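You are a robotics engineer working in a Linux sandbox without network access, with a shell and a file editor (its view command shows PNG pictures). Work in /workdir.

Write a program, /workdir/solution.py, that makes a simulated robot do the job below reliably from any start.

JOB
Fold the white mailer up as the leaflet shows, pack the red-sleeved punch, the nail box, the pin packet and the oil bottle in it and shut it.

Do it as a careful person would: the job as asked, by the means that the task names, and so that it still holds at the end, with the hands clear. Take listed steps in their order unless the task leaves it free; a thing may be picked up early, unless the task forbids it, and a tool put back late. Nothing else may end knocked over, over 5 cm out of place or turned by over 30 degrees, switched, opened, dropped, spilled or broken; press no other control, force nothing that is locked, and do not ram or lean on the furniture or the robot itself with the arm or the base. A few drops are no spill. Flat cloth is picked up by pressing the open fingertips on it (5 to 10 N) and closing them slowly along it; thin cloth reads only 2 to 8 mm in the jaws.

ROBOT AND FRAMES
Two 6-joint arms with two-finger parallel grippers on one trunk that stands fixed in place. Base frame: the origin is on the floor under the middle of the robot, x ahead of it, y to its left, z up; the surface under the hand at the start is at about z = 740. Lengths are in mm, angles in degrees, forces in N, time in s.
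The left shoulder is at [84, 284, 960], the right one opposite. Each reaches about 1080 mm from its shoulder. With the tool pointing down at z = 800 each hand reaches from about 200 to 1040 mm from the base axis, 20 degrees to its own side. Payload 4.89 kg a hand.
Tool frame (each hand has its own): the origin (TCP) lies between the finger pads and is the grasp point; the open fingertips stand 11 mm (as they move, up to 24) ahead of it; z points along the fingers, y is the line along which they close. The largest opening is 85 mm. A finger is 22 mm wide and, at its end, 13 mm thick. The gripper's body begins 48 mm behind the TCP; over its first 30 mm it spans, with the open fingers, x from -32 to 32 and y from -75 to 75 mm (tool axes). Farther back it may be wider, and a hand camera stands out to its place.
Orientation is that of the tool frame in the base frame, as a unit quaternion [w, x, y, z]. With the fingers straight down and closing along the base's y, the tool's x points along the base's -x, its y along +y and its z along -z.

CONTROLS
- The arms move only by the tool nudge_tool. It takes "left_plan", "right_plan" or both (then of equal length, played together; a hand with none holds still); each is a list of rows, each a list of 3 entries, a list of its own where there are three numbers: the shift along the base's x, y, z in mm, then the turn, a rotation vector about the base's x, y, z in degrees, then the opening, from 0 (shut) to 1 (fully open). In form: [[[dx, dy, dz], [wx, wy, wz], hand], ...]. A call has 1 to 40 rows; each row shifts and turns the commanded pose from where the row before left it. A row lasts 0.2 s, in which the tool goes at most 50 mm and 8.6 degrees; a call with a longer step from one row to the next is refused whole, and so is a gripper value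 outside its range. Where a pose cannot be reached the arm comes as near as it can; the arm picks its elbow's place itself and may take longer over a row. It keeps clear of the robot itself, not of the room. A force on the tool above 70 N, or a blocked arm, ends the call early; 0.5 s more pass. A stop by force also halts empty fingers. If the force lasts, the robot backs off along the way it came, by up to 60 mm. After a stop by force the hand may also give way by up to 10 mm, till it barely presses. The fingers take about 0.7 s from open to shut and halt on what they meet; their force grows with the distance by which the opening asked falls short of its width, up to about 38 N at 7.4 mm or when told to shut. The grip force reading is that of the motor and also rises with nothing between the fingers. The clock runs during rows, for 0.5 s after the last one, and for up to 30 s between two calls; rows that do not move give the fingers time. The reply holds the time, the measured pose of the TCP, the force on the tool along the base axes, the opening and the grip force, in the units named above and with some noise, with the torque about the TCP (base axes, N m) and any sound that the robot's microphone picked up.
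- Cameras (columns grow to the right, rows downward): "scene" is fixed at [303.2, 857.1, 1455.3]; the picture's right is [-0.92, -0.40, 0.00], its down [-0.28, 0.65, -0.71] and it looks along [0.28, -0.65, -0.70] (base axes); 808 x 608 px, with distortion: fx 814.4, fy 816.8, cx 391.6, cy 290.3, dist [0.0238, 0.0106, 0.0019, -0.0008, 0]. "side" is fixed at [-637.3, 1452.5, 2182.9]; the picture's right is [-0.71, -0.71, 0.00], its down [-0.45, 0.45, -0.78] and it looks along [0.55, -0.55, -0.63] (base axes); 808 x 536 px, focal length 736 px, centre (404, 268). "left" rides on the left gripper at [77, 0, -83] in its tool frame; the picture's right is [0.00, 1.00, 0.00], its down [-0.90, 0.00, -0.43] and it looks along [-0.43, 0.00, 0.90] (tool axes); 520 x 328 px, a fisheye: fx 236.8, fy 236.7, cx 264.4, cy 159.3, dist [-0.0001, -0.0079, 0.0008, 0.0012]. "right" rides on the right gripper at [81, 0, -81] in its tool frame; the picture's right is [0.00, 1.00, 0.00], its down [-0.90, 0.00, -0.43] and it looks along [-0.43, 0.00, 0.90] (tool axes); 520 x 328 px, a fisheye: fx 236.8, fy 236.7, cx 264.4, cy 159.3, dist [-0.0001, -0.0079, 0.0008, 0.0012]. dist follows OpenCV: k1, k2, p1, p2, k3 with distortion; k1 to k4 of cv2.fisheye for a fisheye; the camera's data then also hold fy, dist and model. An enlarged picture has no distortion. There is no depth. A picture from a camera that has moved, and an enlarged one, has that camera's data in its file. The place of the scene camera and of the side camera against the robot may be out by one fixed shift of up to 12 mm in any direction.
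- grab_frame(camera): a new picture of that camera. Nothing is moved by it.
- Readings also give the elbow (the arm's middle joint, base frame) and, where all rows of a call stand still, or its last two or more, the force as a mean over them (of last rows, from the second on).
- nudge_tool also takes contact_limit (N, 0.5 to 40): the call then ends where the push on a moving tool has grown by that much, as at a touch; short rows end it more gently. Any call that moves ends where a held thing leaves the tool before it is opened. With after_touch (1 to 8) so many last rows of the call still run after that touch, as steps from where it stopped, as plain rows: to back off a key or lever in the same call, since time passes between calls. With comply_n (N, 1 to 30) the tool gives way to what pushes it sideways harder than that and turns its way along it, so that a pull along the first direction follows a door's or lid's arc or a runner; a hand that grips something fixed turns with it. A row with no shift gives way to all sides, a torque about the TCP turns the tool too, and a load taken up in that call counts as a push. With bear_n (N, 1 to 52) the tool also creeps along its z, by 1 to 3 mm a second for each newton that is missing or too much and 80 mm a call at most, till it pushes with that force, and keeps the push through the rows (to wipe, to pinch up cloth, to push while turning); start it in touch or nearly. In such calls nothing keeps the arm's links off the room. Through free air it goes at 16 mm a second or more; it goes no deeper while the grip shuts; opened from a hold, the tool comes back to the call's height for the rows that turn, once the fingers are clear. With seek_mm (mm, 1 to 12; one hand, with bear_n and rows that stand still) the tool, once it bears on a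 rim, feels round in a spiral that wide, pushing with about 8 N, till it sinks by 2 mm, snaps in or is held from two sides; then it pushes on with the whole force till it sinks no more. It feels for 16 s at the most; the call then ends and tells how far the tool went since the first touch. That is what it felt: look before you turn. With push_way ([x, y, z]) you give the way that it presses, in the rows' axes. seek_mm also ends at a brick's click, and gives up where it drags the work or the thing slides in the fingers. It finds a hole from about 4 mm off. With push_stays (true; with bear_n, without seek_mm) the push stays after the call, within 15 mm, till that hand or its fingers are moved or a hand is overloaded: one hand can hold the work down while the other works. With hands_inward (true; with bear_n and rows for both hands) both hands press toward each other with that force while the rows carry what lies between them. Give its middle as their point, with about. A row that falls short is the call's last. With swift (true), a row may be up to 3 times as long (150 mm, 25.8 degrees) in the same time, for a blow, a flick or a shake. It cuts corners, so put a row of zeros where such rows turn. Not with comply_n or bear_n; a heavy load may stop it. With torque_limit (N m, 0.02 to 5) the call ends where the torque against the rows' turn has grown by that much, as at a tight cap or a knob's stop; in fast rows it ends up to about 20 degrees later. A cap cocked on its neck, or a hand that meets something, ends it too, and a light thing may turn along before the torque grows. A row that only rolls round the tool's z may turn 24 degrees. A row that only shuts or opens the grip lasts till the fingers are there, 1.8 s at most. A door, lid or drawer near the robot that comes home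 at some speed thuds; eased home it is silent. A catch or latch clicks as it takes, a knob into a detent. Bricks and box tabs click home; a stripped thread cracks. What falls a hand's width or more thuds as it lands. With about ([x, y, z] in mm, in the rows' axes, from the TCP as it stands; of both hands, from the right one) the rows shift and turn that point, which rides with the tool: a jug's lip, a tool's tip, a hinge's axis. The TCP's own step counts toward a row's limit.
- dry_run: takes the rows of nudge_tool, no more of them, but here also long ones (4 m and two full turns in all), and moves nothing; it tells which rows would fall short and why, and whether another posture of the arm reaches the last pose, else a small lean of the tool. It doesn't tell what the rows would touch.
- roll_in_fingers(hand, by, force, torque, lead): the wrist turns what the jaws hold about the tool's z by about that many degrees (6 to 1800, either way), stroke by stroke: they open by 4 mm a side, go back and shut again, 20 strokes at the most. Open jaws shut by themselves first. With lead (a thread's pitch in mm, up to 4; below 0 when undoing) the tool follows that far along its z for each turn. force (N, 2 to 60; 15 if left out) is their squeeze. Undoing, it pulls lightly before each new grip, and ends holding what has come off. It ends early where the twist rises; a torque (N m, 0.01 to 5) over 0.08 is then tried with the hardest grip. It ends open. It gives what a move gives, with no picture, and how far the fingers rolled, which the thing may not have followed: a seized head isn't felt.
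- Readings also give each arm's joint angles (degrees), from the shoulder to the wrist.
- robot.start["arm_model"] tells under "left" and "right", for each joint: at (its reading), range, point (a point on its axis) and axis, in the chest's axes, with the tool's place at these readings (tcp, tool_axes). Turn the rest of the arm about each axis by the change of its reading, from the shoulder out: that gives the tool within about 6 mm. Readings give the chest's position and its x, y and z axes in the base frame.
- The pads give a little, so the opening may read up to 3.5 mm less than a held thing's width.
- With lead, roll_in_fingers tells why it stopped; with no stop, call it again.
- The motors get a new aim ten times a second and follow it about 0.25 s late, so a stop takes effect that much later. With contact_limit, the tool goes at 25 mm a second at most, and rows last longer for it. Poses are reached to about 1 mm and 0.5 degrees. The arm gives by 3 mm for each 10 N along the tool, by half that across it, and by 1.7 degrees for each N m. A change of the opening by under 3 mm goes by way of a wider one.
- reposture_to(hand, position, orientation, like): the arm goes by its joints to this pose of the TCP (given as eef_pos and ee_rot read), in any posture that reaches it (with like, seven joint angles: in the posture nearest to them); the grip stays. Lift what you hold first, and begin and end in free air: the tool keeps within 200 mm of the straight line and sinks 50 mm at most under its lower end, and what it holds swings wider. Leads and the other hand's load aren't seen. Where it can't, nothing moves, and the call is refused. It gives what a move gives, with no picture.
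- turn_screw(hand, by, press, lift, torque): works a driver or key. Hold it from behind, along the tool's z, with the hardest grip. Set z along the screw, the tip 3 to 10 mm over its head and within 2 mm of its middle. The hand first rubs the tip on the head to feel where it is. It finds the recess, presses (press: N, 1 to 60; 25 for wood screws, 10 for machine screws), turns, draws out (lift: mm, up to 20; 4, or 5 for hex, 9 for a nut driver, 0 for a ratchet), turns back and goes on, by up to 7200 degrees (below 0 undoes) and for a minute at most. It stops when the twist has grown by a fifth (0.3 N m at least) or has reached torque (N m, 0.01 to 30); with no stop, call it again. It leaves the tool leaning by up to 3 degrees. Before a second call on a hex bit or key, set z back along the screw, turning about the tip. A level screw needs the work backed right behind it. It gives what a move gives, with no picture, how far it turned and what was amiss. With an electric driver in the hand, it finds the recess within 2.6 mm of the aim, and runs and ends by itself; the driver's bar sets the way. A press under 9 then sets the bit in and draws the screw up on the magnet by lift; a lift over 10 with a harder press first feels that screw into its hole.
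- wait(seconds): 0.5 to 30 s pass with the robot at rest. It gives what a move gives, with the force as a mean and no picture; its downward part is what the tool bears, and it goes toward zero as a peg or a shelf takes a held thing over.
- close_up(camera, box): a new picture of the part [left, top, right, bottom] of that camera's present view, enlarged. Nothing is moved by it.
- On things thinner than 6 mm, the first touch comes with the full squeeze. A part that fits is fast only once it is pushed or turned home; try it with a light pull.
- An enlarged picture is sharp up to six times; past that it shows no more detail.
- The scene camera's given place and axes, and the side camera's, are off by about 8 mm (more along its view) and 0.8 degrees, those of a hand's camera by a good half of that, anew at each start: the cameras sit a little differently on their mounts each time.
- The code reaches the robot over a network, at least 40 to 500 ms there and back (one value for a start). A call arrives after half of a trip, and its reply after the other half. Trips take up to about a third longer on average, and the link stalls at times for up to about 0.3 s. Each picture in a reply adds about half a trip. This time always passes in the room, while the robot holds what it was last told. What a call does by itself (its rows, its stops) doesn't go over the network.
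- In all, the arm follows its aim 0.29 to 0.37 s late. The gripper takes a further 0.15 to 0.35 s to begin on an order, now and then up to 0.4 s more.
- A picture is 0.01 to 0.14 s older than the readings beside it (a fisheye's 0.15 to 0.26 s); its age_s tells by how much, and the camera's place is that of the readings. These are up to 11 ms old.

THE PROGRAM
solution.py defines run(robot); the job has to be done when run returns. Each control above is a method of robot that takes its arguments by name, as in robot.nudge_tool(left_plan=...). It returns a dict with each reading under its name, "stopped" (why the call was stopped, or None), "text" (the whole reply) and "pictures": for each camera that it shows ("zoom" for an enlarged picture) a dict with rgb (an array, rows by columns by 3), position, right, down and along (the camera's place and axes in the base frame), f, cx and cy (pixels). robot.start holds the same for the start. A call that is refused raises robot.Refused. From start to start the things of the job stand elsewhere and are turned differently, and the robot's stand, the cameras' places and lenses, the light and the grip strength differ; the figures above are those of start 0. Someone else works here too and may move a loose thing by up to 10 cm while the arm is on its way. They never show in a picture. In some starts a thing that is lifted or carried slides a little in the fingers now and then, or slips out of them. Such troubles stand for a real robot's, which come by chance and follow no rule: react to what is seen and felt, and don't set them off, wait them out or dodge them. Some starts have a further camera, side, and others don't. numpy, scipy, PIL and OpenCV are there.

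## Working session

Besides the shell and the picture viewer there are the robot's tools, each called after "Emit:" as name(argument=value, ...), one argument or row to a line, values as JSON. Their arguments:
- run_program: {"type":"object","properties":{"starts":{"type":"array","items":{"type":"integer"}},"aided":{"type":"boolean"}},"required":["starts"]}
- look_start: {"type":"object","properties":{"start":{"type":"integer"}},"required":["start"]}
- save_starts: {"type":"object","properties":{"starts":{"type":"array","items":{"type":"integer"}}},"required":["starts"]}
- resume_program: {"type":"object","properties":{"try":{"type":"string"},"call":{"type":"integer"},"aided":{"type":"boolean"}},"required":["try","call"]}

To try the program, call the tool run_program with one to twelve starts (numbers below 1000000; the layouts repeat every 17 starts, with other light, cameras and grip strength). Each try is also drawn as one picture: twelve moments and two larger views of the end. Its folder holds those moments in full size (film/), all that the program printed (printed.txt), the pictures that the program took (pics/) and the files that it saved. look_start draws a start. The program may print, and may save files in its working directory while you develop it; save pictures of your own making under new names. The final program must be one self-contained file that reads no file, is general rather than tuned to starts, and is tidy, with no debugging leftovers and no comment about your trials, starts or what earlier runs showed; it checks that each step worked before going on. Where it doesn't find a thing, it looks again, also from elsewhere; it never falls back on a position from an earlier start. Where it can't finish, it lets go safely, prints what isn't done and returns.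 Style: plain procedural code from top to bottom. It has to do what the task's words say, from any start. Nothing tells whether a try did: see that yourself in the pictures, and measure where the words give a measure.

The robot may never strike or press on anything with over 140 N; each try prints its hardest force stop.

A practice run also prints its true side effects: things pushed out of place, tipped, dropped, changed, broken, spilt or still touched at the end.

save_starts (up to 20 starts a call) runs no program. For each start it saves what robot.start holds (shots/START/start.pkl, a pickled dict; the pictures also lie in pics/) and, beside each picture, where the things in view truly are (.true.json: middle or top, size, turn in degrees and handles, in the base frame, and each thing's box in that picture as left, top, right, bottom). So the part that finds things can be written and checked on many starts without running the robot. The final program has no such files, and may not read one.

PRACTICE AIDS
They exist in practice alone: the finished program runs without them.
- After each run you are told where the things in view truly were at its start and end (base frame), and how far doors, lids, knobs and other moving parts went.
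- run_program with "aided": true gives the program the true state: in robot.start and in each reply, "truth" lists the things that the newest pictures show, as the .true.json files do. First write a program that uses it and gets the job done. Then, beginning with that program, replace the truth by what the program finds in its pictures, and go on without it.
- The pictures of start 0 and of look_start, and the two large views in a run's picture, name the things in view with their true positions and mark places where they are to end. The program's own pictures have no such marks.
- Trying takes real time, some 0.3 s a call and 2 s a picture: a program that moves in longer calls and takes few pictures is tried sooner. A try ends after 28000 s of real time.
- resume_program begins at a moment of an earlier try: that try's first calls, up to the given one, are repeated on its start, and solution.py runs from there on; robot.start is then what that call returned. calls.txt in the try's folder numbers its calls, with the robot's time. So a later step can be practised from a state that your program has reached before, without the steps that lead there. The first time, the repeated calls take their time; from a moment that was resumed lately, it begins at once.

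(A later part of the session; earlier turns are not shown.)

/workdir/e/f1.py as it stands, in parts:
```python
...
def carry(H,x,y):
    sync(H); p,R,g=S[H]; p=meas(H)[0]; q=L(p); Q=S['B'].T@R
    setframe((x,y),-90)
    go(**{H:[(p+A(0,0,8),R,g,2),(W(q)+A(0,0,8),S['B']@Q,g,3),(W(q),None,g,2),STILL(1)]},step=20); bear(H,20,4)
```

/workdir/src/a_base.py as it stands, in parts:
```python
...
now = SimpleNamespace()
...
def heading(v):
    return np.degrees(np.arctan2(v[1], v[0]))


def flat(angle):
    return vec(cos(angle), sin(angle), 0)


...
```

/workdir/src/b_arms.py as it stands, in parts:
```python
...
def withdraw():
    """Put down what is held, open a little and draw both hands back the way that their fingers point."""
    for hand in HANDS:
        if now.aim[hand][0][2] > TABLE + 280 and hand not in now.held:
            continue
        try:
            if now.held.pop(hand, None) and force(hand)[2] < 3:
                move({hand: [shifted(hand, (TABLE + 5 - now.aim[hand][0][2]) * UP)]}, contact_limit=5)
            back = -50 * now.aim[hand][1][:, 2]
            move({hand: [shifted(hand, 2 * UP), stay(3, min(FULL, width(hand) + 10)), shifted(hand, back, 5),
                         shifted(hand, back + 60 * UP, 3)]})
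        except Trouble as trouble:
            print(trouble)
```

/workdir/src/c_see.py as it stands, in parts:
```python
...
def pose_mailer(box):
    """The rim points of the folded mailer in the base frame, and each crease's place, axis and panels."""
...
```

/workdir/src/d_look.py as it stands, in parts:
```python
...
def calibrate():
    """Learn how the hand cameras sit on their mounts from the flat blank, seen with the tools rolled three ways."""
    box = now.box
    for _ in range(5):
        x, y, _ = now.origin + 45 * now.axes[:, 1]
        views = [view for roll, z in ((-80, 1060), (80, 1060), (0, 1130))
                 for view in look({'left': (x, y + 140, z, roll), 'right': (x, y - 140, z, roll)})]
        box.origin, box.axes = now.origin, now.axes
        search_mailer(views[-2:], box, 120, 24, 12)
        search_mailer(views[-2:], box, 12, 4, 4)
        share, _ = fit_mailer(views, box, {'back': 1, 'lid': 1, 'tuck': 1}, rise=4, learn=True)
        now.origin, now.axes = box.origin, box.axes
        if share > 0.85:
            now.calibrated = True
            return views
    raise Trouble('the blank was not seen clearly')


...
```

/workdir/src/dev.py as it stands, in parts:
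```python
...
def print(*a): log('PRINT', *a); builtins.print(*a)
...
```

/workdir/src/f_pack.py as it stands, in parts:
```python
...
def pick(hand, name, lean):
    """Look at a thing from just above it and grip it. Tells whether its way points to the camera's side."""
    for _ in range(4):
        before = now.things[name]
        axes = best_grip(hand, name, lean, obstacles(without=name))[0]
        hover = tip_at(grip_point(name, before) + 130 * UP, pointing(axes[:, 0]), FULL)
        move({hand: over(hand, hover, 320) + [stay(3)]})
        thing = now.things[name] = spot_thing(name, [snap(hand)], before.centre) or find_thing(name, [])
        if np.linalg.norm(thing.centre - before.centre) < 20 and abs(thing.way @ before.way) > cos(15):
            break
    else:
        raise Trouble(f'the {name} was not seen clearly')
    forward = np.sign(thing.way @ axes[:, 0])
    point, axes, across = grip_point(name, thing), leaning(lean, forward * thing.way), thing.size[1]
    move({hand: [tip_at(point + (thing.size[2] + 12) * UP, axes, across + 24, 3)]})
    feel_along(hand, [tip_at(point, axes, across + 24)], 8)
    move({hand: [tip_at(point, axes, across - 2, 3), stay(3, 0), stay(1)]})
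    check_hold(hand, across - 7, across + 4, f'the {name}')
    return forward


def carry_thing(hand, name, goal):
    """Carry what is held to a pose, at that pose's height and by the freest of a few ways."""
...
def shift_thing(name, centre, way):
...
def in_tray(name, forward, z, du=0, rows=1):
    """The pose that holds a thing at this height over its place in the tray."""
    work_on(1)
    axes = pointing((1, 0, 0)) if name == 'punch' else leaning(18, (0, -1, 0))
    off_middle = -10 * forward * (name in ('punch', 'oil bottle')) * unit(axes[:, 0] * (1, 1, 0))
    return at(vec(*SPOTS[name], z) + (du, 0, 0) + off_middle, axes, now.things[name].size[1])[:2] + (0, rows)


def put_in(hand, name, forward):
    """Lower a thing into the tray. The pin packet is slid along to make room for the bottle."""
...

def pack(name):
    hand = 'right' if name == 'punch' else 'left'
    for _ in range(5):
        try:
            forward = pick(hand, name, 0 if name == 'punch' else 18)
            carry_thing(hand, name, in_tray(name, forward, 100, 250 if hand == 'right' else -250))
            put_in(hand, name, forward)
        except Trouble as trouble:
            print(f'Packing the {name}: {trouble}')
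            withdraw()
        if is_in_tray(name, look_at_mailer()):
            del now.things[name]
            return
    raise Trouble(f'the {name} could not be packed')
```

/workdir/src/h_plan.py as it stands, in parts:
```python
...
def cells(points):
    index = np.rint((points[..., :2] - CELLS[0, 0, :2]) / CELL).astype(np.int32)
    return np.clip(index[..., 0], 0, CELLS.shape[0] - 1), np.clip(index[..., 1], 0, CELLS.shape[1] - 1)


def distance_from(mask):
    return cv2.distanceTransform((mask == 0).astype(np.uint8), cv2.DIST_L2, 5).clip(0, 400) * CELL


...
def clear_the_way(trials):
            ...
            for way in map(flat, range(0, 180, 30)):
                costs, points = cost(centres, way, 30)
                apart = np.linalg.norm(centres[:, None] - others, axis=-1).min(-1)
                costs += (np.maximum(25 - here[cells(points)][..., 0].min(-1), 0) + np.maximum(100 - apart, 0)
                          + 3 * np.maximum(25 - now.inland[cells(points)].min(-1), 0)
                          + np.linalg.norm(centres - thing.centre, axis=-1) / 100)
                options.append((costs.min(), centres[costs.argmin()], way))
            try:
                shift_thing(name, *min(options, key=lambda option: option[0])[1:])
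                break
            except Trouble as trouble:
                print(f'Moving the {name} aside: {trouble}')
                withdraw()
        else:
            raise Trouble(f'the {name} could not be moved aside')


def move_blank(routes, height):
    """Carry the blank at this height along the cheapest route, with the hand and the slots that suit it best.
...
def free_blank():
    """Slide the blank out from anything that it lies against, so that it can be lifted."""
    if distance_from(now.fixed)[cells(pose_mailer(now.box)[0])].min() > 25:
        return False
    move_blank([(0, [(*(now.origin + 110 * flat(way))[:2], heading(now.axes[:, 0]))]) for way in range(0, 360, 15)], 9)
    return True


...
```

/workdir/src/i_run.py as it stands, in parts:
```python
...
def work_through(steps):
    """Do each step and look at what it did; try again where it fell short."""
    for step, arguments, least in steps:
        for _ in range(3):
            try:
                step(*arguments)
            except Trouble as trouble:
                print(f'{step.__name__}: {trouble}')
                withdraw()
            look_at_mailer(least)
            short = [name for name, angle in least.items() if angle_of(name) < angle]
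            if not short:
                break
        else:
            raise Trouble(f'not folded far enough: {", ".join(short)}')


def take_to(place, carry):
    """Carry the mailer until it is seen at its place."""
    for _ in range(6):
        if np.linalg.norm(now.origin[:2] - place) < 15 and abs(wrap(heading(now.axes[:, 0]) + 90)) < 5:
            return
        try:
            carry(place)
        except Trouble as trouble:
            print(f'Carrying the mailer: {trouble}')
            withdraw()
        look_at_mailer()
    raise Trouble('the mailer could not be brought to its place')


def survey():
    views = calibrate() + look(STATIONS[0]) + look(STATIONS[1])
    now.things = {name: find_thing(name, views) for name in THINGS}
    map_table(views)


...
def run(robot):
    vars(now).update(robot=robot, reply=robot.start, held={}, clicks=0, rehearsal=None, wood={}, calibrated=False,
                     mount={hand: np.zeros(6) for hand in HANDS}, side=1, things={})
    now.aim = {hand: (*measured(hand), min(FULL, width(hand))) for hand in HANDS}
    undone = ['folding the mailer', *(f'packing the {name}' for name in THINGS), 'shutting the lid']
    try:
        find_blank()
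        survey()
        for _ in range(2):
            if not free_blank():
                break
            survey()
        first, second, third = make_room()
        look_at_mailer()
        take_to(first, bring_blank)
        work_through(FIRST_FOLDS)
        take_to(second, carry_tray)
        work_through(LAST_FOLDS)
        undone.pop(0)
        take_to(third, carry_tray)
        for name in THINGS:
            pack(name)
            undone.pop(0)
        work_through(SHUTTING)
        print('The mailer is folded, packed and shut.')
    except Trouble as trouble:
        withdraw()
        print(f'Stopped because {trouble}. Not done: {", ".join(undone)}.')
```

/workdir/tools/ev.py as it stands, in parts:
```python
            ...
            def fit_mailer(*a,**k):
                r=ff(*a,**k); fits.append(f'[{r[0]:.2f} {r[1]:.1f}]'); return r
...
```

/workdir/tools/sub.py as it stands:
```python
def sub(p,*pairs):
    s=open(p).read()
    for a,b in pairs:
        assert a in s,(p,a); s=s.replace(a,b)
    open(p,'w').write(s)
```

View /workdir/runs/054_start7/film/11_70s.png

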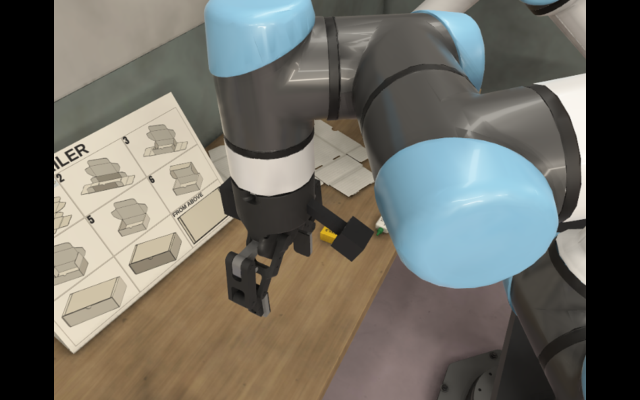

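```bash
cd /workdir; cat > /tmp/p.py <<'E'
import sys; sys.path.insert(0,'tools')
from sub import sub
sub('src/d_look.py',
("    for _ in range(5):\n        x, y, _ = now.origin + 45", "    for least in (0.95, 0.92, 0.88, 0.84, 0.8):\n        x, y, _ = now.origin + 45"),
("""        share, _ = fit_mailer(views, box, {'back': 1, 'lid': 1, 'tuck': 1}, rise=4, learn=True)
        now.origin, now.axes = box.origin, box.axes
        if share > 0.85:
            now.calibrated = True
            return views
""","""        for rise in (0.5, 4):
            share, _ = fit_mailer(views, box, {'back': 1, 'lid': 1, 'tuck': 1}, rise, learn=True)
            now.origin, now.axes = box.origin, box.axes
            if share > least:
                now.calibrated = True
                return views
"""))
sub('src/b_arms.py',
("""        except Trouble as trouble:
            print(trouble)
""","""        except Trouble as trouble:
            print(f'withdraw: {trouble}')


def attempt(step, *arguments):
    \"\"\"Do a step and tell whether it ran to its end. If not, the hands are drawn clear.\"\"\"
    try:
        step(*arguments)
        return True
    except Trouble as trouble:
        print(f'{step.__name__}: {trouble}')
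        withdraw()
        return False
"""))
sub('src/f_pack.py',
("""def pack(name):
    hand = 'right' if name == 'punch' else 'left'
    for _ in range(5):
        try:
            forward = pick(hand, name, 0 if name == 'punch' else 18)
            carry_thing(hand, name, in_tray(name, forward, 100, 250 if hand == 'right' else -250))
            put_in(hand, name, forward)
        except Trouble as trouble:
            print(f'Packing the {name}: {trouble}')
            withdraw()
""","""def fetch(name):
    hand = 'right' if name == 'punch' else 'left'
    forward = pick(hand, name, 0 if name == 'punch' else 18)
    carry_thing(hand, name, in_tray(name, forward, 100, 250 if hand == 'right' else -250))
    put_in(hand, name, forward)


def pack(name):
    for _ in range(5):
        attempt(fetch, name)
"""))
sub('src/h_plan.py',
("""            try:
                shift_thing(name, *min(options, key=lambda option: option[0])[1:])
                break
            except Trouble as trouble:
                print(f'Moving the {name} aside: {trouble}')
                withdraw()
""","""            if attempt(shift_thing, name, *min(options, key=lambda option: option[0])[1:]):
                break
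"""),
("""    if distance_from(now.fixed)[cells(pose_mailer(now.box)[0])].min() > 25:
        return False
    move_blank([(0, [(*(now.origin + 110 * flat(way))[:2], heading(now.axes[:, 0]))]) for way in range(0, 360, 15)], 9)
    return True
""","""    for _ in range(4):
        if distance_from(now.fixed)[cells(pose_mailer(now.box)[0])].min() > 25:
            return
        attempt(move_blank, [(0, [(*(now.origin + 110 * flat(way))[:2], heading(now.axes[:, 0]))])
                             for way in range(0, 360, 15)], 9)
        survey()
"""))
sub('src/i_run.py',
("""            try:
                step(*arguments)
            except Trouble as trouble:
                print(f'{step.__name__}: {trouble}')
                withdraw()
""","""            attempt(step, *arguments)
"""),
("""        try:
            carry(place)
        except Trouble as trouble:
            print(f'Carrying the mailer: {trouble}')
            withdraw()
""","""        attempt(carry, place)
"""),
("""        for _ in range(2):
            if not free_blank():
                break
            survey()
""","""        free_blank()
"""))
E
python3 /tmp/p.py && ./mk2 src/dev.py; grep -n "calibrate\|survey\|free_blank" tools/mock2.py | head
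```

```text
1630 solution.py
56:    def survey():
72:    G.update(find_blank=find_blank,survey=survey,look_at_mailer=look_at_mailer,calibrate=lambda:None,snap=lambda h:None,spot_thing=lambda n,v,near=None:now.things[n],check_hold=lambda *a:None,is_in_tray=lambda *a:True,print=lambda *a:out.append(str(a[0])[:60]))
```

Emit:
run_program(
  starts=[7],
  aided=true,
)

```text
start 7: the program ran to its end; ended at 984 s after 323 calls; force stops 0; side effects: set box left dust is still touched; set box left back ear is still touched; set box left inner is still touched; picture: runs/055_start7/film.png
truly, at the start (base frame, mm): white mailer middle [715.0, -142.0, 749.0], turned -27.0 degrees; red-sleeved punch middle [681.0, -409.0, 762.0], turned -45.0 degrees; white mailer inside top [717.0, -138.0, 750.0], turned -27.0 degrees; nail box middle [522.0, 158.0, 751.0], turned 0.0 degrees; pin packet middle [633.0, 157.0, 749.0], turned -138.0 degrees; oil bottle middle [448.0, 82.0, 749.0], turned 87.0 degrees; punch rest middle [682.0, -408.0, 745.0], turned -45.0 degrees; white mailer front wall middle [674.0, -221.0, 749.0], turned to 0.0 degrees (shut 90.0, open 0.0); white mailer right front ear middle [791.0, -280.0, 758.0], turned to -0.0 degrees (shut 90.0, open 0.0); white mailer left front ear middle [558.0, -160.0, 742.0], turned to 2.9 degrees (shut 90.0, open 0.0); leaflet middle [858.0, 354.0, 873.0], turned -87.0 degrees; white mailer right outer wall middle [838.0, -206.0, 757.0], turned to -1.2 degrees (shut 90.0, open 0.0); white mailer right wall top middle [868.0, -221.0, 759.0], turned to -0.0 degrees (shut 90.0, open 0.0); white mailer right inner wall middle [898.0, -236.0, 760.0], turned to -0.0 degrees (shut 90.0, open 0.0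); white mailer left outer wall middle [591.0, -78.0, 742.0], turned to 3.4 degrees (shut 90.0, open 0.0); white mailer left lid wing middle [690.0, 71.0, 742.0], turned to 3.6 degrees (shut 90.0, open 0.0)
truly, at the end (base frame, mm): white mailer middle [507.0, 257.0, 899.0], turned -63.0 degrees; red-sleeved punch middle [681.0, -409.0, 762.0], turned -45.0 degrees; white mailer inside top [510.0, 256.0, 901.0], turned -63.0 degrees; nail box middle [473.0, 326.0, 751.0], turned 60.0 degrees; pin packet middle [682.0, 244.0, 749.0], turned 120.0 degrees; oil bottle middle [639.0, 320.0, 749.0], turned -90.0 degrees; white mailer left lid wing middle [553.0, 226.0, 1080.0], turned to -0.6 degrees (shut 90.0, open 0.0); white mailer left back ear middle [515.0, 289.0, 1022.0], turned to 69.4 degrees (shut 90.0, open 0.0); white mailer lid middle [584.0, 165.0, 982.0], turned to -0.4 degrees (shut 90.0, open 0.0); white mailer left inner wall middle [460.0, 300.0, 1056.0], turned to 68.9 degrees (shut 90.0, open 0.0); white mailer left front ear middle [440.0, 284.0, 995.0], turned to 80.9 degrees (shut 90.0, open 0.0); white mailer left outer wall middle [470.0, 321.0, 1016.0], turned to 14.5 degrees (shut 90.0, open 0.0); white mailer back wall middle [568.0, 235.0, 932.0], turned to 74.5 degrees (shut 90.0, open 0.0); white mailer left wall top middle [461.0, 329.0, 1047.0], turned to 26.0 degrees (shut 90.0, open 0.0); white mailer tuck flap middle [598.0, 97.0, 1030.0], turned to 0.6 degrees (shut 90.0, open 0.0); white mailer front wall middle [444.0, 227.0, 898.0], turned to 83.6 degrees (shut 90.0, open 0.0)
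truly, parts that move: white mailer front wall turns from 90 (shut) to 0 (open) degrees: 0 at the start, 0 to 0 on the way, 0 at the end; white mailer right front ear turns from 90 (shut) to 0 (open) degrees: -0 at the start, -0 to -0 on the way, -0 at the end; white mailer left front ear turns from 90 (shut) to 0 (open) degrees: 2.9 at the start, 2.9 to 2.9 on the way, 2.9 at the end; white mailer right outer wall turns from 90 (shut) to 0 (open) degrees: -1.2 at the start, -1.2 to -1.2 on the way, -1.2 at the end; white mailer right wall top turns from 90 (shut) to 0 (open) degrees: -0 at the start, -0 to -0 on the way, -0 at the end; white mailer right inner wall turns from 90 (shut) to 0 (open) degrees: -0 at the start, -0 to -0 on the way, -0 at the end; white mailer left outer wall turns from 90 (shut) to 0 (open) degrees: 3.4 at the start, 3.4 to 3.4 on the way, 3.4 at the end; white mailer left lid wing turns from 90 (shut) to 0 (open) degrees: 3.6 at the start, 3.6 to 3.6 on the way, 3.6 at the end
shift_thing: the left hand missed the pin packet
Stopped because the mailer was not seen clearly. Not done: folding the mailer, packing the punch, packing the nail box, packing the pin packet, packing the oil bottle, shutting the lid.
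```

```bash
cd /workdir; ./lg 055 220
```

```text
055_start7 12:37
21 44s calibrate at 758,-93 -18.8 err 0.3,0.8,0.6 0.2  [1.00 2.8] [0.77 0.6] [0.87 0.6] [1.02 0.5]
27 54s things punch 662,-383 m2.5 h32 err -5.1,4.8 1 | nail box 520,157 m2.0 h22 err -2.0,-0.6 1 | pin packet 635,156 m2.9 h18 err -0.4,2.0 -179 | oil bottle 447,73 m3.3 h18 err 1.3,1.0 -2
43 99s calibrate at 731,-201 -18.8 err -0.8,0.1,0.3 0.2  [1.00 0.5]
49 110s things punch 659,-386 m2.3 h32 err -4.4,0.7 0 | nail box 522,157 m1.6 h22 err -0.5,-0.9 2 | pin packet 632,157 m3.2 h18 err 1.1,-0.9 -179 | oil bottle 447,72 m2.8 h18 err 0.2,1.0 -2
65 161s calibrate at 623,-173 -18.9 err -0.5,0.6,0.2 0.1  [1.01 0.5]
71 171s things punch 660,-387 m1.9 h32 err -3.1,0.6 0 | nail box 523,158 m1.7 h22 err 1.2,0.0 1 | pin packet 634,155 m3.5 h18 err 0.3,1.9 178 | oil bottle 448,74 m2.7 h18 err 1.6,-0.4 -2
71 171s place 570,-20
71 171s place 560,30
71 171s place 590,30
71 171s shift nail box 475,330 60
73 182s   spot nail box 523,159 m1.8 h22 err 1.4,0.5 1
80 200s shift pin packet 685,240 120
82 205s   spot pin packet 634,158 m2.7 h18 err -1.8,-0.0 -180
85 213s PRINT shift_thing: the left hand missed the pin packet
88 218s shift pin packet 685,240 120
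90 222s   spot pin packet 677,213 m4.4 h55 err 8.8,0.2 -89
92 228s   spot pin packet 685,218 m1.9 h18 err -0.6,1.7 179
94 234s   spot pin packet 686,221 m2.8 h18 err -3.6,0.4 179
101 253s shift oil bottle 640,330 90
103 259s   spot oil bottle 447,73 m3.0 h18 err 0.5,0.7 0
113 286s look at 620,-173 -18.9 err -2.8,0.3,-0.1 0.1  [1.01 0.7]
124 328s look at 570,-18 -90.1 err -1.4,-0.8,0.1 -0.1  [1.00 0.6]
142 390s look at 572,-12 -90.4 err -0.6,0.0,-0.7 -0.4 fr=34/31 ba=31/29 [1.00 0.7]
156 460s look at 575,-12 -89.8 err -0.8,0.0,-0.4 0.2 fr=89/84 ba=84/84 lbe=-2/-9 rbe=-2/-9 [0.85 0.7]
168 514s look at 577,-12 -89.8 err -0.5,-1.3,-0.3 0.2 rfe=72/73 rbe=76/71 [0.92 0.7]
180 569s look at 575,-12 -89.8 err -0.7,-1.1,-0.5 0.2 lfe=72/67 lbe=77/66 [0.88 0.7]
195 617s look at 578,-14 -90.6 err -0.5,0.0,-0.1 -0.6 ba=78/77 lfe=86/67 lbe=80/67 lo=2/1 lt=-1/-0 [0.96 0.7]
210 670s look at 577,-13 -90.4 err -0.8,-1.2,-0.3 -0.4 ba=77/76 lo=43/42 lt=2/1 [0.92 0.7]
221 703s look at 557,25 -90.2 err -0.3,-1.0,-0.3 -0.2  [0.85 0.7]
236 750s look at 555,27 -90.2 err -1.0,-0.9,-0.3 -0.2 ba=74/73 rbe=81/71 ro=47/48 rt=-9/-2 ri=-1/-13 [0.85 0.7]
262 823s look at 558,27 -91.4 err -0.9,-0.9,-0.3 -0.4 ba=83/88 lbe=89/83 lo=53/51 lt=63/40 li=47/66 rt=-11/-2 ri=-3/-13 [0.86 0.7]
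288 895s look at 564,28 -92.0 err 0.8,-0.2,-0.6 -0.0 ba=84/85 lo=54/51 lt=13/39 li=92/68 rt=-11/-2 ri=-3/-13 [0.89 0.7]
295 920s    * roll_side:939<attempt:307<work_through:1432 row 8 (left hand): the held thing left the tool; the commanded pose i
303 942s    * roll_side:951<attempt:307<work_through:1432 row 3 (left hand): the held thing left the tool; the commanded pose i
322 980s look at 546,280 -89.6 err -2.3,45.7,-0.1 -26.6 ba=36/74 lfe=89/81 lbe=89/69 lo=98/14 lt=88/26 li=89/69 rbe=81/92 rt=-13/-2 ri=-4/-13 [0.10 1.9] [0.19 1.9] [0.32 3.1]
323 980s PRINT Stopped because the mailer was not seen clearly. Not done: folding the mailer, packing the punch, packing the nail box, packing the pin packet, packing the oil bottle, shutting the lid.
shift_thing: the left hand missed the pin packet
Stopped because the mailer was not seen clearly. Not done: folding the mailer, packing the punch, packing the nail box, packing the pin packet, packing the oil bottle, shutting the lid.
```

```bash
cd /workdir; ./tr 055 181 236 210
```

```text
181 hold_front_wall:828<raise_side:875<attempt:307 |R 39,-66,79 w39.7 F1,0,0 M1,1,1 y-90 t0 fr84 ba79 lfe67 rfe73 rbe71
182 feel_along:256<hold_front_wall:829<raise_side:875 |R 41,-63,45 w39.7 F0,-1,-0 M1,1,1 y-90 t0 fr84 ba79 lfe67 rfe73 rbe71
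183 hold_front_wall:830<raise_side:875<attempt:307 |R 39,-61,10 w2.7 F1,-1,5 M2,-1,1 y-90 t0 fr80 ba79 lfe67 rfe73 rbe71
184 bear:262<hold_front_wall:831<raise_side:875 |R 39,-62,10 w2.7 F2,-4,20 M1,-1,2 y-90 t0 fr80 ba79 lfe67 rfe73 rbe71
185 raise_side:878<attempt:307 |L -260,-15,11 w0.0 F0,0,0 |R 36,-63,30 w2.7 F-1,0,-1 M2,2,4 y-91 t3 fr77 ba78 lfe67 rfe73 rbe71
186 raise_side:880<attempt:307 |L -216,-14,13 w0.0 F0,0,1 |r 36,-63,30 w2.7 F1,0,0 M2,2,6 y-91 t1 fr79 ba77 lfe67 lbe67 rfe73 rbe71
187 raise_side:881<attempt:307 |l -216,-14,14 w0.0 F0,0,-0 |R 37,-62,20 w3.1 F0,-6,34 M2,3,2 y-91 t0 fr79 ba77 lfe67 lbe67 rfe73 rbe71
188 bear:262<raise_side:882<attempt:307 |l -216,-14,13 w0.0 F1,0,0 |R 38,-61,20 w3.1 F-3,-2,18 M2,3,2 y-91 t0 fr80 ba77 lfe67 lbe67 rfe73 rbe71
189 raise_side:883<attempt:307 |L -247,-16,105 w0.0 F0,0,-0 |r 38,-61,19 w3.1 F-5,-3,22 M2,3,2 y-91 t0 fr79 ba77 lfe67 rfe73 rbe71
190 raise_side:883<attempt:307 |L -246,-13,109 w0.0 F0,1,-0 |r 38,-61,19 w3.1 F-3,-1,21 M2,3,2 y-91 t0 fr79 ba77 lfe67 rfe73 rbe71
191 raise_side:885<attempt:307 |l -246,-13,109 w0.0 F0,0,0 |R 38,-57,21 w3.1 F-5,1,28 M2,3,2 y-90 t0 fr90 ba77 lfe67 rfe73 rbe71
192 let_go:282<raise_side:887<attempt:307 |l -246,-13,109 w0.0 F1,0,0 |R 41,-59,116 w34.1 F-1,0,0 M2,3,1 y-90 t0 fr84 lfe67 rfe73 rbe71
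196 hold_front_wall:828<raise_side:875<attempt:307 |R 40,-65,82 w39.8 F1,0,0 M0,0,1 y-90 t0 fr84 ba77 lfe67 rfe73 rbe71
197 feel_along:256<hold_front_wall:829<raise_side:875 |R 39,-64,45 w39.8 F0,0,1 M0,0,1 y-90 t0 fr84 ba77 lfe67 rfe73 rbe71
198 hold_front_wall:830<raise_side:875<attempt:307 |R 40,-62,8 w3.1 F0,-1,3 M1,-1,1 y-91 t0 fr80 ba77 lfe67 rfe73 rbe71
199 bear:262<hold_front_wall:831<raise_side:875 |R 40,-59,2 w3.1 F1,-2,20 M0,-1,2 y-90 t0 fr80 ba77 lfe67 rfe73 rbe71
200 raise_side:878<attempt:307 |L -261,-15,13 w0.0 F0,0,-0 |R 38,-61,25 w3.0 F0,0,0 M-2,-2,21 y-91 t9 fr74 ba76 lfe67 rfe73 rbe71 ro4
201 raise_side:880<attempt:307 |L -216,-16,11 w0.0 F-2,0,0 |r 38,-61,25 w3.0 F3,0,0 M-2,-2,21 y-91 t8 fr74 ba76 lfe67 lbe67 rfe73 rbe71 ro4
202 raise_side:881<attempt:307 |l -215,-16,11 w0.0 F0,0,-1 |R 42,-61,3 w3.0 F0,-3,9 M1,-1,1 y-91 t0 fr80 ba76 lfe67 lbe67 lo11 lt6 li5 rfe73 rbe71
203 bear:262<raise_side:882<attempt:307 |l -215,-16,11 w0.0 F-1,0,-2 |R 42,-61,3 w3.0 F0,-4,19 M1,-1,2 y-91 t0 fr80 ba76 lfe67 lbe67 lo11 lt6 li5 rfe73 rbe71
204 raise_side:883<attempt:307 |L -244,-15,104 w0.0 F-1,1,0 |r 42,-61,3 w3.0 F-1,-4,18 M1,-1,2 y-91 t0 fr80 ba76 lfe84 lo43 rfe73 rbe71
205 raise_side:883<attempt:307 |L -244,-15,109 w0.0 F-1,0,1 |r 40,-59,4 w3.0 F0,-4,18 M1,-1,2 y-91 t0 fr80 ba76 lfe84 lo43 rfe73 rbe71
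206 raise_side:885<attempt:307 |l -244,-15,109 w0.0 F-1,0,-1 |R 41,-60,6 w3.4 F0,0,2 M1,-1,3 y-90 t1 fr89 ba76 lfe85 lo42 rfe73 rbe71
207 let_go:282<raise_side:887<attempt:307 |l -244,-15,109 w0.0 F-1,0,0 |R 42,-62,117 w33.6 F-1,0,0 M0,0,1 y-90 t0 fr84 lfe84 lo42 rfe73 rbe71
211 park:286<carry_tray:960<attempt:307 |R 488,-143,308 w85.4 F0,0,0 M1,1,1 y-90 t0 fr84 ba76 lfe84 lbe83 lo42
212 hold_front_wall:828<carry_tray:961<attempt:307 |L -37,-66,83 w41.0 F0,0,0 M1,1,1 y-90 t0 fr84 ba76 lfe84 lbe83 lo42 rfe73
213 feel_along:256<hold_front_wall:829<carry_tray:961 |L -39,-60,48 w41.0 F0,0,1 M1,1,1 y-90 t0 fr84 ba76 lfe84 lbe83 lo42 rfe73
214 hold_front_wall:830<carry_tray:961<attempt:307 |L -39,-60,9 w2.7 F1,1,2 M0,-1,1 y-91 t0 fr85 ba76 lfe84 lbe83 lo42 rfe73 rbe71
215 bear:262<hold_front_wall:831<carry_tray:961 |L -39,-60,9 w2.7 F-3,-5,22 M0,-1,2 y-91 t0 fr85 ba76 lfe84 lbe83 lo42 rfe73 rbe71
216 carry_tray:962<attempt:307 |L -41,-63,18 w2.7 F0,2,0 M-1,-2,6 y-90 t4 fr78 ba76 lfe84 lbe83 lo42 rfe73 rbe71
217 carry_tray:964<attempt:307 |L -39,-62,17 w3.1 F-2,-5,24 M5,-2,2 y-90 t0 fr85 ba76 lfe84 lbe83 lo41 rfe73
218 let_go:282<carry_tray:965<attempt:307 |L -39,-59,118 w33.9 F0,0,0 M5,-2,1 y-90 t0 fr84 ba76 lfe84 lbe83 lo41
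222 hold_front_wall:828<raise_side:875<attempt:307 |L -44,-64,83 w40.6 F-1,0,-0 M0,1,1 y-90 t0 fr84 ba76 lfe84 lbe83 lo41 rfe73
223 feel_along:256<hold_front_wall:829<raise_side:875 |L -40,-64,47 w40.6 F0,0,-0 M0,1,1 y-90 t0 fr84 ba76 lfe84 lbe83 lo41 rfe73
224 hold_front_wall:830<raise_side:875<attempt:307 |L -38,-62,10 w3.2 F-1,-1,3 M0,-1,1 y-90 t0 fr80 ba76 lfe84 lbe83 lo41 rfe73 rbe71
225 bear:262<hold_front_wall:831<raise_side:875 |L -38,-62,9 w3.2 F-2,-3,20 M0,-1,2 y-90 t0 fr80 ba76 lfe84 lbe83 lo41 rfe73 rbe71
226 raise_side:878<attempt:307 |L -35,-63,31 w2.9 F0,-1,-0 |R 261,-15,14 w0.1 F0,0,1 M4,-3,20 y-90 t9 fr73 ba76 lfe84 lbe83 lo41 rfe73
227 raise_side:880<attempt:307 |l -37,-61,31 w2.9 F-2,-1,-1 |R 217,-14,16 w0.1 F2,0,1 M3,-3,19 y-90 t9 fr73 lfe84 lbe83 lo41 rfe73 rbe71
228 raise_side:881<attempt:307 |L -38,-61,10 w3.2 F-1,-1,5 |r 217,-14,14 w0.1 F1,0,-0 M1,-1,2 y-90 t0 fr80 lfe84 lbe83 lo41 rfe73 rbe71 ro12 rt6 ri6
229 bear:262<raise_side:882<attempt:307 |L -38,-61,10 w3.2 F-3,-4,19 |r 217,-15,15 w0.1 F1,1,-0 M1,-1,2 y-90 t0 fr80 lfe84 lbe83 lo41 rfe73 rbe71 ro12 rt6 ri6
230 raise_side:883<attempt:307 |l -40,-60,8 w3.2 F-6,-1,20 |R 246,-15,105 w0.1 F-1,0,-0 M-1,0,2 y-90 t0 fr80 ba73 lfe84 lbe83 lo41 rfe88 ri-13
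231 raise_side:883<attempt:307 |l -39,-59,8 w3.2 F-5,-3,19 |R 243,-15,109 w0.1 F0,0,-1 M-1,0,2 y-90 t0 fr80 ba73 lfe84 lbe83 lo41 rfe88 ri-13
232 raise_side:885<attempt:307 |L -38,-59,8 w2.6 F0,3,6 |r 243,-15,110 w0.1 F0,1,0 M-1,0,1 y-90 t0 fr91 ba73 lfe87 lbe83 lo41 rfe88 ri-13
233 let_go:282<raise_side:887<attempt:307 |L -43,-62,117 w34.0 F1,0,0 |r 243,-15,110 w0.1 F0,0,1 M-1,-1,1 y-90 t0 fr84 lfe84 lbe83 lo41 ro48 ri-13
```

```bash
cd /workdir; ./tr 055 237 310 230
```

```text
237 hold_back_ear:910<roll_side:930<attempt:307 |l -188,-40,289 w85.1 F1,0,-0 |R 111,17,92 w32.7 F0,1,0 M1,1,1 y-90 t0 fr84 ba73 rfe88 rbe82 ro48 ri-13
238 feel_along:256<hold_back_ear:911<roll_side:930 |l -187,-40,289 w85.1 F0,1,0 |R 112,27,32 w32.7 F0,-1,-0 M1,1,1 y-90 t0 fr84 ba73 rfe88 rbe82 ro46 ri-13
239 hold_back_ear:912<roll_side:930<attempt:307 |l -187,-40,289 w85.1 F0,1,0 |R 106,30,31 w2.8 F0,0,1 M1,1,1 y-90 t0 fr84 ba73 rfe88 rbe90 ro46 ri-13
240 hold_back_ear:914<roll_side:930<attempt:307 |l -187,-40,289 w85.1 F0,0,0 |R 104,24,24 w2.8 F0,0,0 M-1,2,2 y-91 t0 fr84 ba84 rfe88 rbe89 ro46 ri-13
241 bear:262<hold_back_ear:915<roll_side:930 |l -187,-40,289 w85.1 F0,0,0 |R 103,22,23 w2.8 F0,-4,14 M-1,3,2 y-91 t0 fr84 ba88 rfe88 rbe89 ro46 ri-13
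242 roll_side:932<attempt:307 |L -81,0,43 w59.4 F0,1,2 |r 103,23,18 w2.8 F2,-2,15 M0,2,1 y-90 t0 lfe90 lbe90 lo90 lt68 li45 rfe88 rbe91 ro46 ri-13
243 roll_side:939<attempt:307 |L -97,-1,16 w30.3 F2,0,2 |r 103,23,18 w2.8 F2,-2,14 M0,2,1 y-90 t0 lfe90 lbe90 lo90 lt70 li89 rfe88 rbe91 ro46 ri-13
244 roll_side:942<attempt:307 |L -104,1,19 w9.0 F-3,-2,-2 |r 103,23,18 w3.2 F2,0,15 M0,2,3 y-90 t1 lfe90 lbe90 lo90 lt68 li112 rfe88 rbe91 ro46 ri-13
245 roll_side:944<attempt:307 |L -105,0,18 w9.0 F-5,-2,12 |r 103,24,18 w2.8 F2,-1,13 M0,2,1 y-90 t0 lfe90 lbe90 lo90 lt68 li112 rfe88 rbe91 ro46 ri-13
246 roll_side:945<attempt:307 |L -107,1,80 w30.0 F0,0,0 |r 103,24,18 w2.8 F2,0,14 M0,2,2 y-90 t0 lfe90 lbe90 lo90 lt66 li93 rfe88 rbe91 ro46
247 roll_side:948<attempt:307 |L -101,-1,70 w0.2 F0,0,-0 |r 103,24,18 w2.8 F1,-1,14 M0,2,2 y-90 t0 lfe89 lbe90 lo89 lt65 li86 rfe88 rbe91 ro46
248 bear:262<roll_side:949<attempt:307 |L -100,-2,67 w0.2 F-1,-2,10 |r 105,23,19 w2.8 F1,-1,13 M0,2,1 y-90 t0 lfe89 lbe90 lo89 lt66 li80 rfe88 rbe91 ro46
249 bear:262<roll_side:950<attempt:307 |L -99,-1,66 w0.2 F-1,-5,20 |r 105,23,19 w2.8 F1,0,13 M0,2,1 y-90 t0 lfe89 lbe90 lo89 lt74 li76 rfe88 rbe91 ro46
250 roll_side:951<attempt:307 |L -103,0,84 w0.2 F1,-1,-0 |r 105,23,19 w2.8 F1,-1,14 M0,2,2 y-90 t0 lfe89 lo89 lt64 li72 rfe88 rbe91 ro46 ri-13
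251 roll_side:948<attempt:307 |L -105,-30,69 w0.2 F0,0,-0 |r 105,23,18 w2.8 F1,-1,14 M0,2,2 y-90 t0 lfe89 lo88 lt64 li70 rfe88 rbe91 ro46 ri-13
252 bear:262<roll_side:949<attempt:307 |L -104,-28,67 w0.2 F3,-3,16 |r 105,23,19 w2.8 F0,1,13 M0,2,1 y-90 t0 lfe89 lbe89 lo87 lt71 li62 rfe88 rbe91 ro46 ri-13
253 bear:262<roll_side:950<attempt:307 |L -103,-28,65 w0.2 F0,-3,29 |r 105,24,19 w2.8 F1,-1,14 M0,2,1 y-90 t0 lfe89 lbe89 lo87 lt74 li60 rfe88 rbe91 ro46 ri-13
254 roll_side:951<attempt:307 |L -106,-31,81 w0.2 F1,0,-0 |r 103,24,18 w2.8 F1,-1,14 M0,2,2 y-90 t0 lfe84 lo52 lt42 li61 rfe88 rbe91 ro46 ri-13
255 roll_side:948<attempt:307 |L -103,27,68 w0.2 F0,-1,0 |r 103,24,18 w2.8 F0,-2,14 M0,3,1 y-90 t0 lbe89 lo51 lt45 li73 rfe88 rbe91 ro46 ri-13
256 bear:262<roll_side:949<attempt:307 |L -102,27,67 w0.2 F0,-3,13 |r 103,24,18 w2.8 F0,0,13 M0,3,1 y-90 t0 lfe86 lbe89 lo52 lt44 li74 rfe88 rbe91 ro46
257 bear:262<roll_side:950<attempt:307 |L -101,27,66 w0.2 F3,-6,30 |r 103,24,18 w2.8 F0,1,13 M-1,3,1 y-90 t0 lfe88 lbe89 lo53 lt40 li79 rfe88 rbe91 ro46
258 roll_side:951<attempt:307 |L -105,27,81 w0.2 F0,-1,0 |r 103,24,18 w2.8 F0,-1,14 M-1,3,2 y-90 t0 lbe89 lo52 lt40 li66 rfe88 rbe91 ro46 ri-13
259 let_go:282<roll_side:954<attempt:307 |l -105,27,81 w0.2 F0,0,-0 |R 103,23,122 w13.9 F1,0,1 M1,4,1 y-91 t0 lfe84 lbe83 lo51 lt40 li66 rbe82
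263 hold_back_ear:910<roll_side:930<attempt:307 |R 114,15,87 w31.6 F0,0,0 M1,1,1 y-91 t0 fr84 ba82 rfe87 rbe82 ro37 ri-13
264 feel_along:256<hold_back_ear:911<roll_side:930 |R 115,35,32 w31.6 F-1,-1,0 M1,1,1 y-91 t0 fr84 ba82 rfe87 rbe82 ro37 ri-13
265 hold_back_ear:912<roll_side:930<attempt:307 |R 106,29,30 w2.8 F0,0,-0 M0,2,1 y-92 t0 fr84 ba82 rfe87 rbe89 ro37 ri-13
266 hold_back_ear:914<roll_side:930<attempt:307 |R 105,28,29 w2.8 F0,-1,3 M-1,2,1 y-92 t0 fr84 ba85 rfe87 rbe90 ro37 ri-13
267 bear:262<hold_back_ear:915<roll_side:930 |R 105,28,29 w3.1 F2,-4,14 M-1,2,2 y-92 t0 fr84 ba85 rfe87 rbe90 ro37 ri-13
268 roll_side:937<attempt:307 |L -85,-2,41 w55.3 F0,0,1 |r 106,29,27 w3.1 F5,-3,13 M2,3,2 y-91 t0 lfe89 lbe89 lo86 lt47 li75 rfe87 rbe91 ro37
269 roll_side:939<attempt:307 |L -97,-2,15 w30.5 F1,1,1 |r 105,28,25 w3.1 F5,-3,12 M1,3,2 y-91 t0 lfe89 lbe89 lo89 lt60 li100 rfe87 rbe91 ro37
270 roll_side:942<attempt:307 |L -105,-1,23 w9.2 F-1,1,-2 |r 105,29,25 w3.1 F3,-1,14 M0,4,4 y-91 t1 lfe90 lbe90 lo90 lt65 li115 rfe87 rbe91 ro37
271 roll_side:944<attempt:307 |L -105,0,20 w9.2 F-7,-5,9 |r 104,28,25 w2.7 F2,-3,14 M0,4,2 y-91 t0 lfe90 lbe90 lo90 lt66 li114 rfe87 rbe90 ro37
272 roll_side:945<attempt:307 |L -103,0,84 w29.7 F-1,0,1 |r 105,28,25 w2.7 F0,-2,13 M-1,5,2 y-92 t0 lfe84 lo52 lt42 li68 rfe87 rbe90 ro37
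273 roll_side:948<attempt:307 |L -102,-1,70 w0.0 F0,0,-0 |r 105,28,25 w2.7 F0,-2,14 M-1,5,2 y-92 t0 lfe84 lbe88 lo51 lt44 li73 rfe87 rbe90 ro37
274 bear:262<roll_side:949<attempt:307 |L -101,0,69 w0.0 F1,-2,11 |r 105,28,25 w2.7 F0,-1,14 M-1,5,1 y-92 t0 lfe86 lbe88 lo52 lt43 li74 rfe87 rbe90 ro37
275 bear:262<roll_side:950<attempt:307 |L -101,0,66 w0.0 F1,-5,18 |r 105,28,25 w2.7 F0,-2,14 M-1,5,1 y-92 t0 lfe86 lbe88 lo52 lt40 li78 rfe87 rbe90 ro37
276 roll_side:951<attempt:307 |L -105,-2,83 w0.0 F0,0,0 |r 105,28,25 w2.7 F1,-3,16 M-1,5,2 y-92 t0 lfe84 lo52 lt40 li68 rfe87 rbe90 ro37
277 roll_side:948<attempt:307 |L -102,-28,70 w0.0 F0,0,1 |r 105,28,25 w2.7 F0,-2,14 M-1,5,2 y-92 t0 lfe84 lo51 lt44 li74 rfe87 rbe90 ro37 ri-13
278 bear:262<roll_side:949<attempt:307 |L -102,-29,66 w0.0 F1,-3,15 |r 105,28,25 w2.7 F1,-1,13 M-1,6,1 y-92 t0 lfe84 lo52 lt41 li77 rfe87 rbe90 ro37 ri-13
279 bear:262<roll_side:950<attempt:307 |L -102,-27,66 w0.0 F3,-4,28 |r 105,28,25 w2.7 F-1,0,12 M-1,6,1 y-92 t0 lfe86 lo53 lt37 li82 rfe87 rbe90 ro37 ri-13
280 roll_side:951<attempt:307 |L -104,-31,79 w0.0 F1,0,1 |r 105,28,25 w2.7 F1,-1,14 M-1,6,2 y-92 t0 lfe84 lo52 lt39 li68 rfe87 rbe90 ro37 ri-13
281 roll_side:948<attempt:307 |L -102,24,68 w0.0 F0,1,0 |r 105,28,25 w2.7 F1,-1,14 M-1,6,2 y-92 t0 lfe84 lbe88 lo51 lt44 li74 rfe87 rbe90 ro37
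282 bear:262<roll_side:949<attempt:307 |L -101,24,66 w0.0 F1,-3,14 |r 105,28,25 w2.7 F1,-1,14 M-1,6,1 y-92 t0 lfe85 lbe88 lo52 lt42 li77 rfe87 rbe90 ro37
283 bear:262<roll_side:950<attempt:307 |L -101,25,66 w0.0 F3,-6,29 |r 105,28,25 w2.7 F0,-1,13 M-1,6,1 y-92 t0 lfe87 lbe88 lo53 lt37 li82 rfe87 rbe90 ro37
284 roll_side:951<attempt:307 |L -105,26,81 w0.0 F0,0,0 |r 105,28,25 w2.7 F0,-2,14 M-1,6,2 y-92 t0 lbe88 lo51 lt39 li68 rfe87 rbe90 ro37
285 let_go:282<roll_side:954<attempt:307 |l -105,26,81 w0.0 F0,0,0 |R 106,27,126 w14.5 F1,0,0 M-2,6,1 y-92 t0 lfe84 lbe83 lo51 lt39 li68 rbe82
289 hold_back_ear:910<roll_side:930<attempt:307 |R 112,11,88 w32.4 F0,-1,0 M-1,0,1 y-92 t0 fr84 ba84 rfe87 rbe82 ro37 ri-13
290 feel_along:256<hold_back_ear:911<roll_side:930 |R 112,30,33 w32.4 F0,0,-1 M-1,0,1 y-92 t0 fr84 ba84 rfe87 rbe82 ro37 ri-13
291 hold_back_ear:912<roll_side:930<attempt:307 |R 104,31,29 w3.2 F0,0,3 M-1,1,1 y-92 t0 fr84 ba84 rfe87 rbe90 ro37 ri-13
292 hold_back_ear:914<roll_side:930<attempt:307 |R 104,30,30 w3.2 F-1,0,2 M-1,1,2 y-92 t0 fr84 ba85 rfe87 rbe90 ro37 ri-13
293 bear:262<hold_back_ear:915<roll_side:930 |R 104,30,29 w3.2 F2,-4,14 M-1,1,2 y-92 t0 fr84 ba85 rfe87 rbe90 ro37 ri-13
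294 roll_side:937<attempt:307 |L -87,-1,40 w56.1 F0,0,1 |r 106,31,28 w3.2 F4,-2,13 M1,0,2 y-91 t0 lfe88 lbe89 lo84 lt48 li78 rfe87 rbe91 ro37
295 roll_side:939<attempt:307 |L -93,0,22 w37.2 F-1,0,-1 |r 104,32,29 w2.8 F0,-1,13 M-1,1,2 y-92 t0 lfe89 lbe89 lo88 lt39 li108 rfe87 rbe90 ro37
296 roll_side:939<attempt:307 |L -97,1,16 w30.0 F1,0,-0 |r 104,32,28 w2.8 F1,-1,14 M-1,2,2 y-92 t0 lfe89 lbe89 lo89 lt45 li111 rfe87 rbe90 ro37
297 roll_side:942<attempt:307 |L -106,0,23 w9.1 F-5,-1,-2 |r 104,32,28 w2.9 F2,0,14 M0,2,5 y-92 t2 lfe90 lbe90 lo90 lt59 li120 rfe87 rbe91 ro37
298 roll_side:944<attempt:307 |L -106,-1,19 w9.1 F-5,-4,7 |r 105,30,27 w2.9 F2,-1,14 M-1,2,2 y-92 t1 lfe90 lbe90 lo90 lt60 li120 rfe87 rbe90 ro37
299 roll_side:945<attempt:307 |L -104,0,85 w30.6 F0,-1,-0 |r 105,30,26 w2.9 F0,0,14 M-1,3,2 y-92 t0 lfe84 lbe86 lt29 li71 rfe87 rbe90 ro37
300 roll_side:948<attempt:307 |L -103,2,71 w0.0 F0,1,0 |r 105,30,26 w2.9 F1,-2,14 M-2,4,2 y-93 t0 lfe84 lbe84 lo42 lt33 li85 rfe87 rbe90 ro37
301 bear:262<roll_side:949<attempt:307 |L -100,1,67 w0.0 F1,-6,11 |r 105,30,26 w2.9 F1,-2,14 M-2,4,1 y-93 t0 lfe85 lbe84 lo41 lt34 li88 rfe87 rbe89 ro37
302 bear:262<roll_side:950<attempt:307 |L -103,1,67 w0.0 F0,-5,19 |r 105,30,26 w2.9 F0,-1,15 M-2,4,1 y-93 t0 lfe86 lbe84 lo41 lt34 li88 rfe87 rbe89 ro37
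303 roll_side:951<attempt:307 |L -101,-1,71 w0.0 F-1,0,1 |r 105,30,26 w2.9 F1,2,12 M-2,4,2 y-93 t0 lfe84 lbe84 lo40 lt34 li85 rfe87 rbe90 ro37
304 roll_side:951<attempt:307 |L -102,0,86 w0.0 F-1,0,1 |r 105,30,26 w2.9 F1,-1,14 M-2,4,2 y-93 t0 lfe84 lt30 li73 rfe87 rbe89 ro37 ri-13
305 roll_side:948<attempt:307 |L -102,-28,73 w0.0 F1,0,1 |r 103,31,27 w2.9 F0,0,13 M3,-5,2 y-88 t0 lfe84 lbe83 lo31 lt32 li86 rfe87 rbe94 ro37
306 bear:262<roll_side:949<attempt:307 |L -102,-27,61 w0.0 F-1,-2,11 |r 103,31,27 w2.9 F1,-1,15 M3,-5,1 y-88 t0 lfe84 lbe83 lo26 lt36 li93 rfe87 rbe94 ro37
307 bear:262<roll_side:950<attempt:307 |L -102,-25,53 w0.0 F-4,5,23 |r 103,31,27 w2.9 F-1,-2,13 M4,-7,1 y-87 t0 lfe83 lbe83 li70 rfe88 rbe95 ro37
308 roll_side:951<attempt:307 |L -104,-32,81 w0.0 F-1,0,0 |r 103,31,27 w2.9 F-1,-1,14 M4,-7,2 y-87 t0 lfe81 lbe83 li70 rfe88 rbe95 ro37 ri-13
309 roll_side:948<attempt:307 |L -102,25,65 w0.0 F0,0,-0 |r 103,31,27 w2.9 F0,0,14 M3,-5,2 y-88 t0 lfe81 lbe83 li70 rfe88 rbe94 ro37 ri-13
310 bear:262<roll_side:949<attempt:307 |L -103,25,56 w0.0 F0,-6,15 |r 103,30,25 w2.9 F1,-1,14 M3,-4,2 y-88 t0 lfe81 lbe84 lo16 li70 rfe88 rbe94 ro37
```

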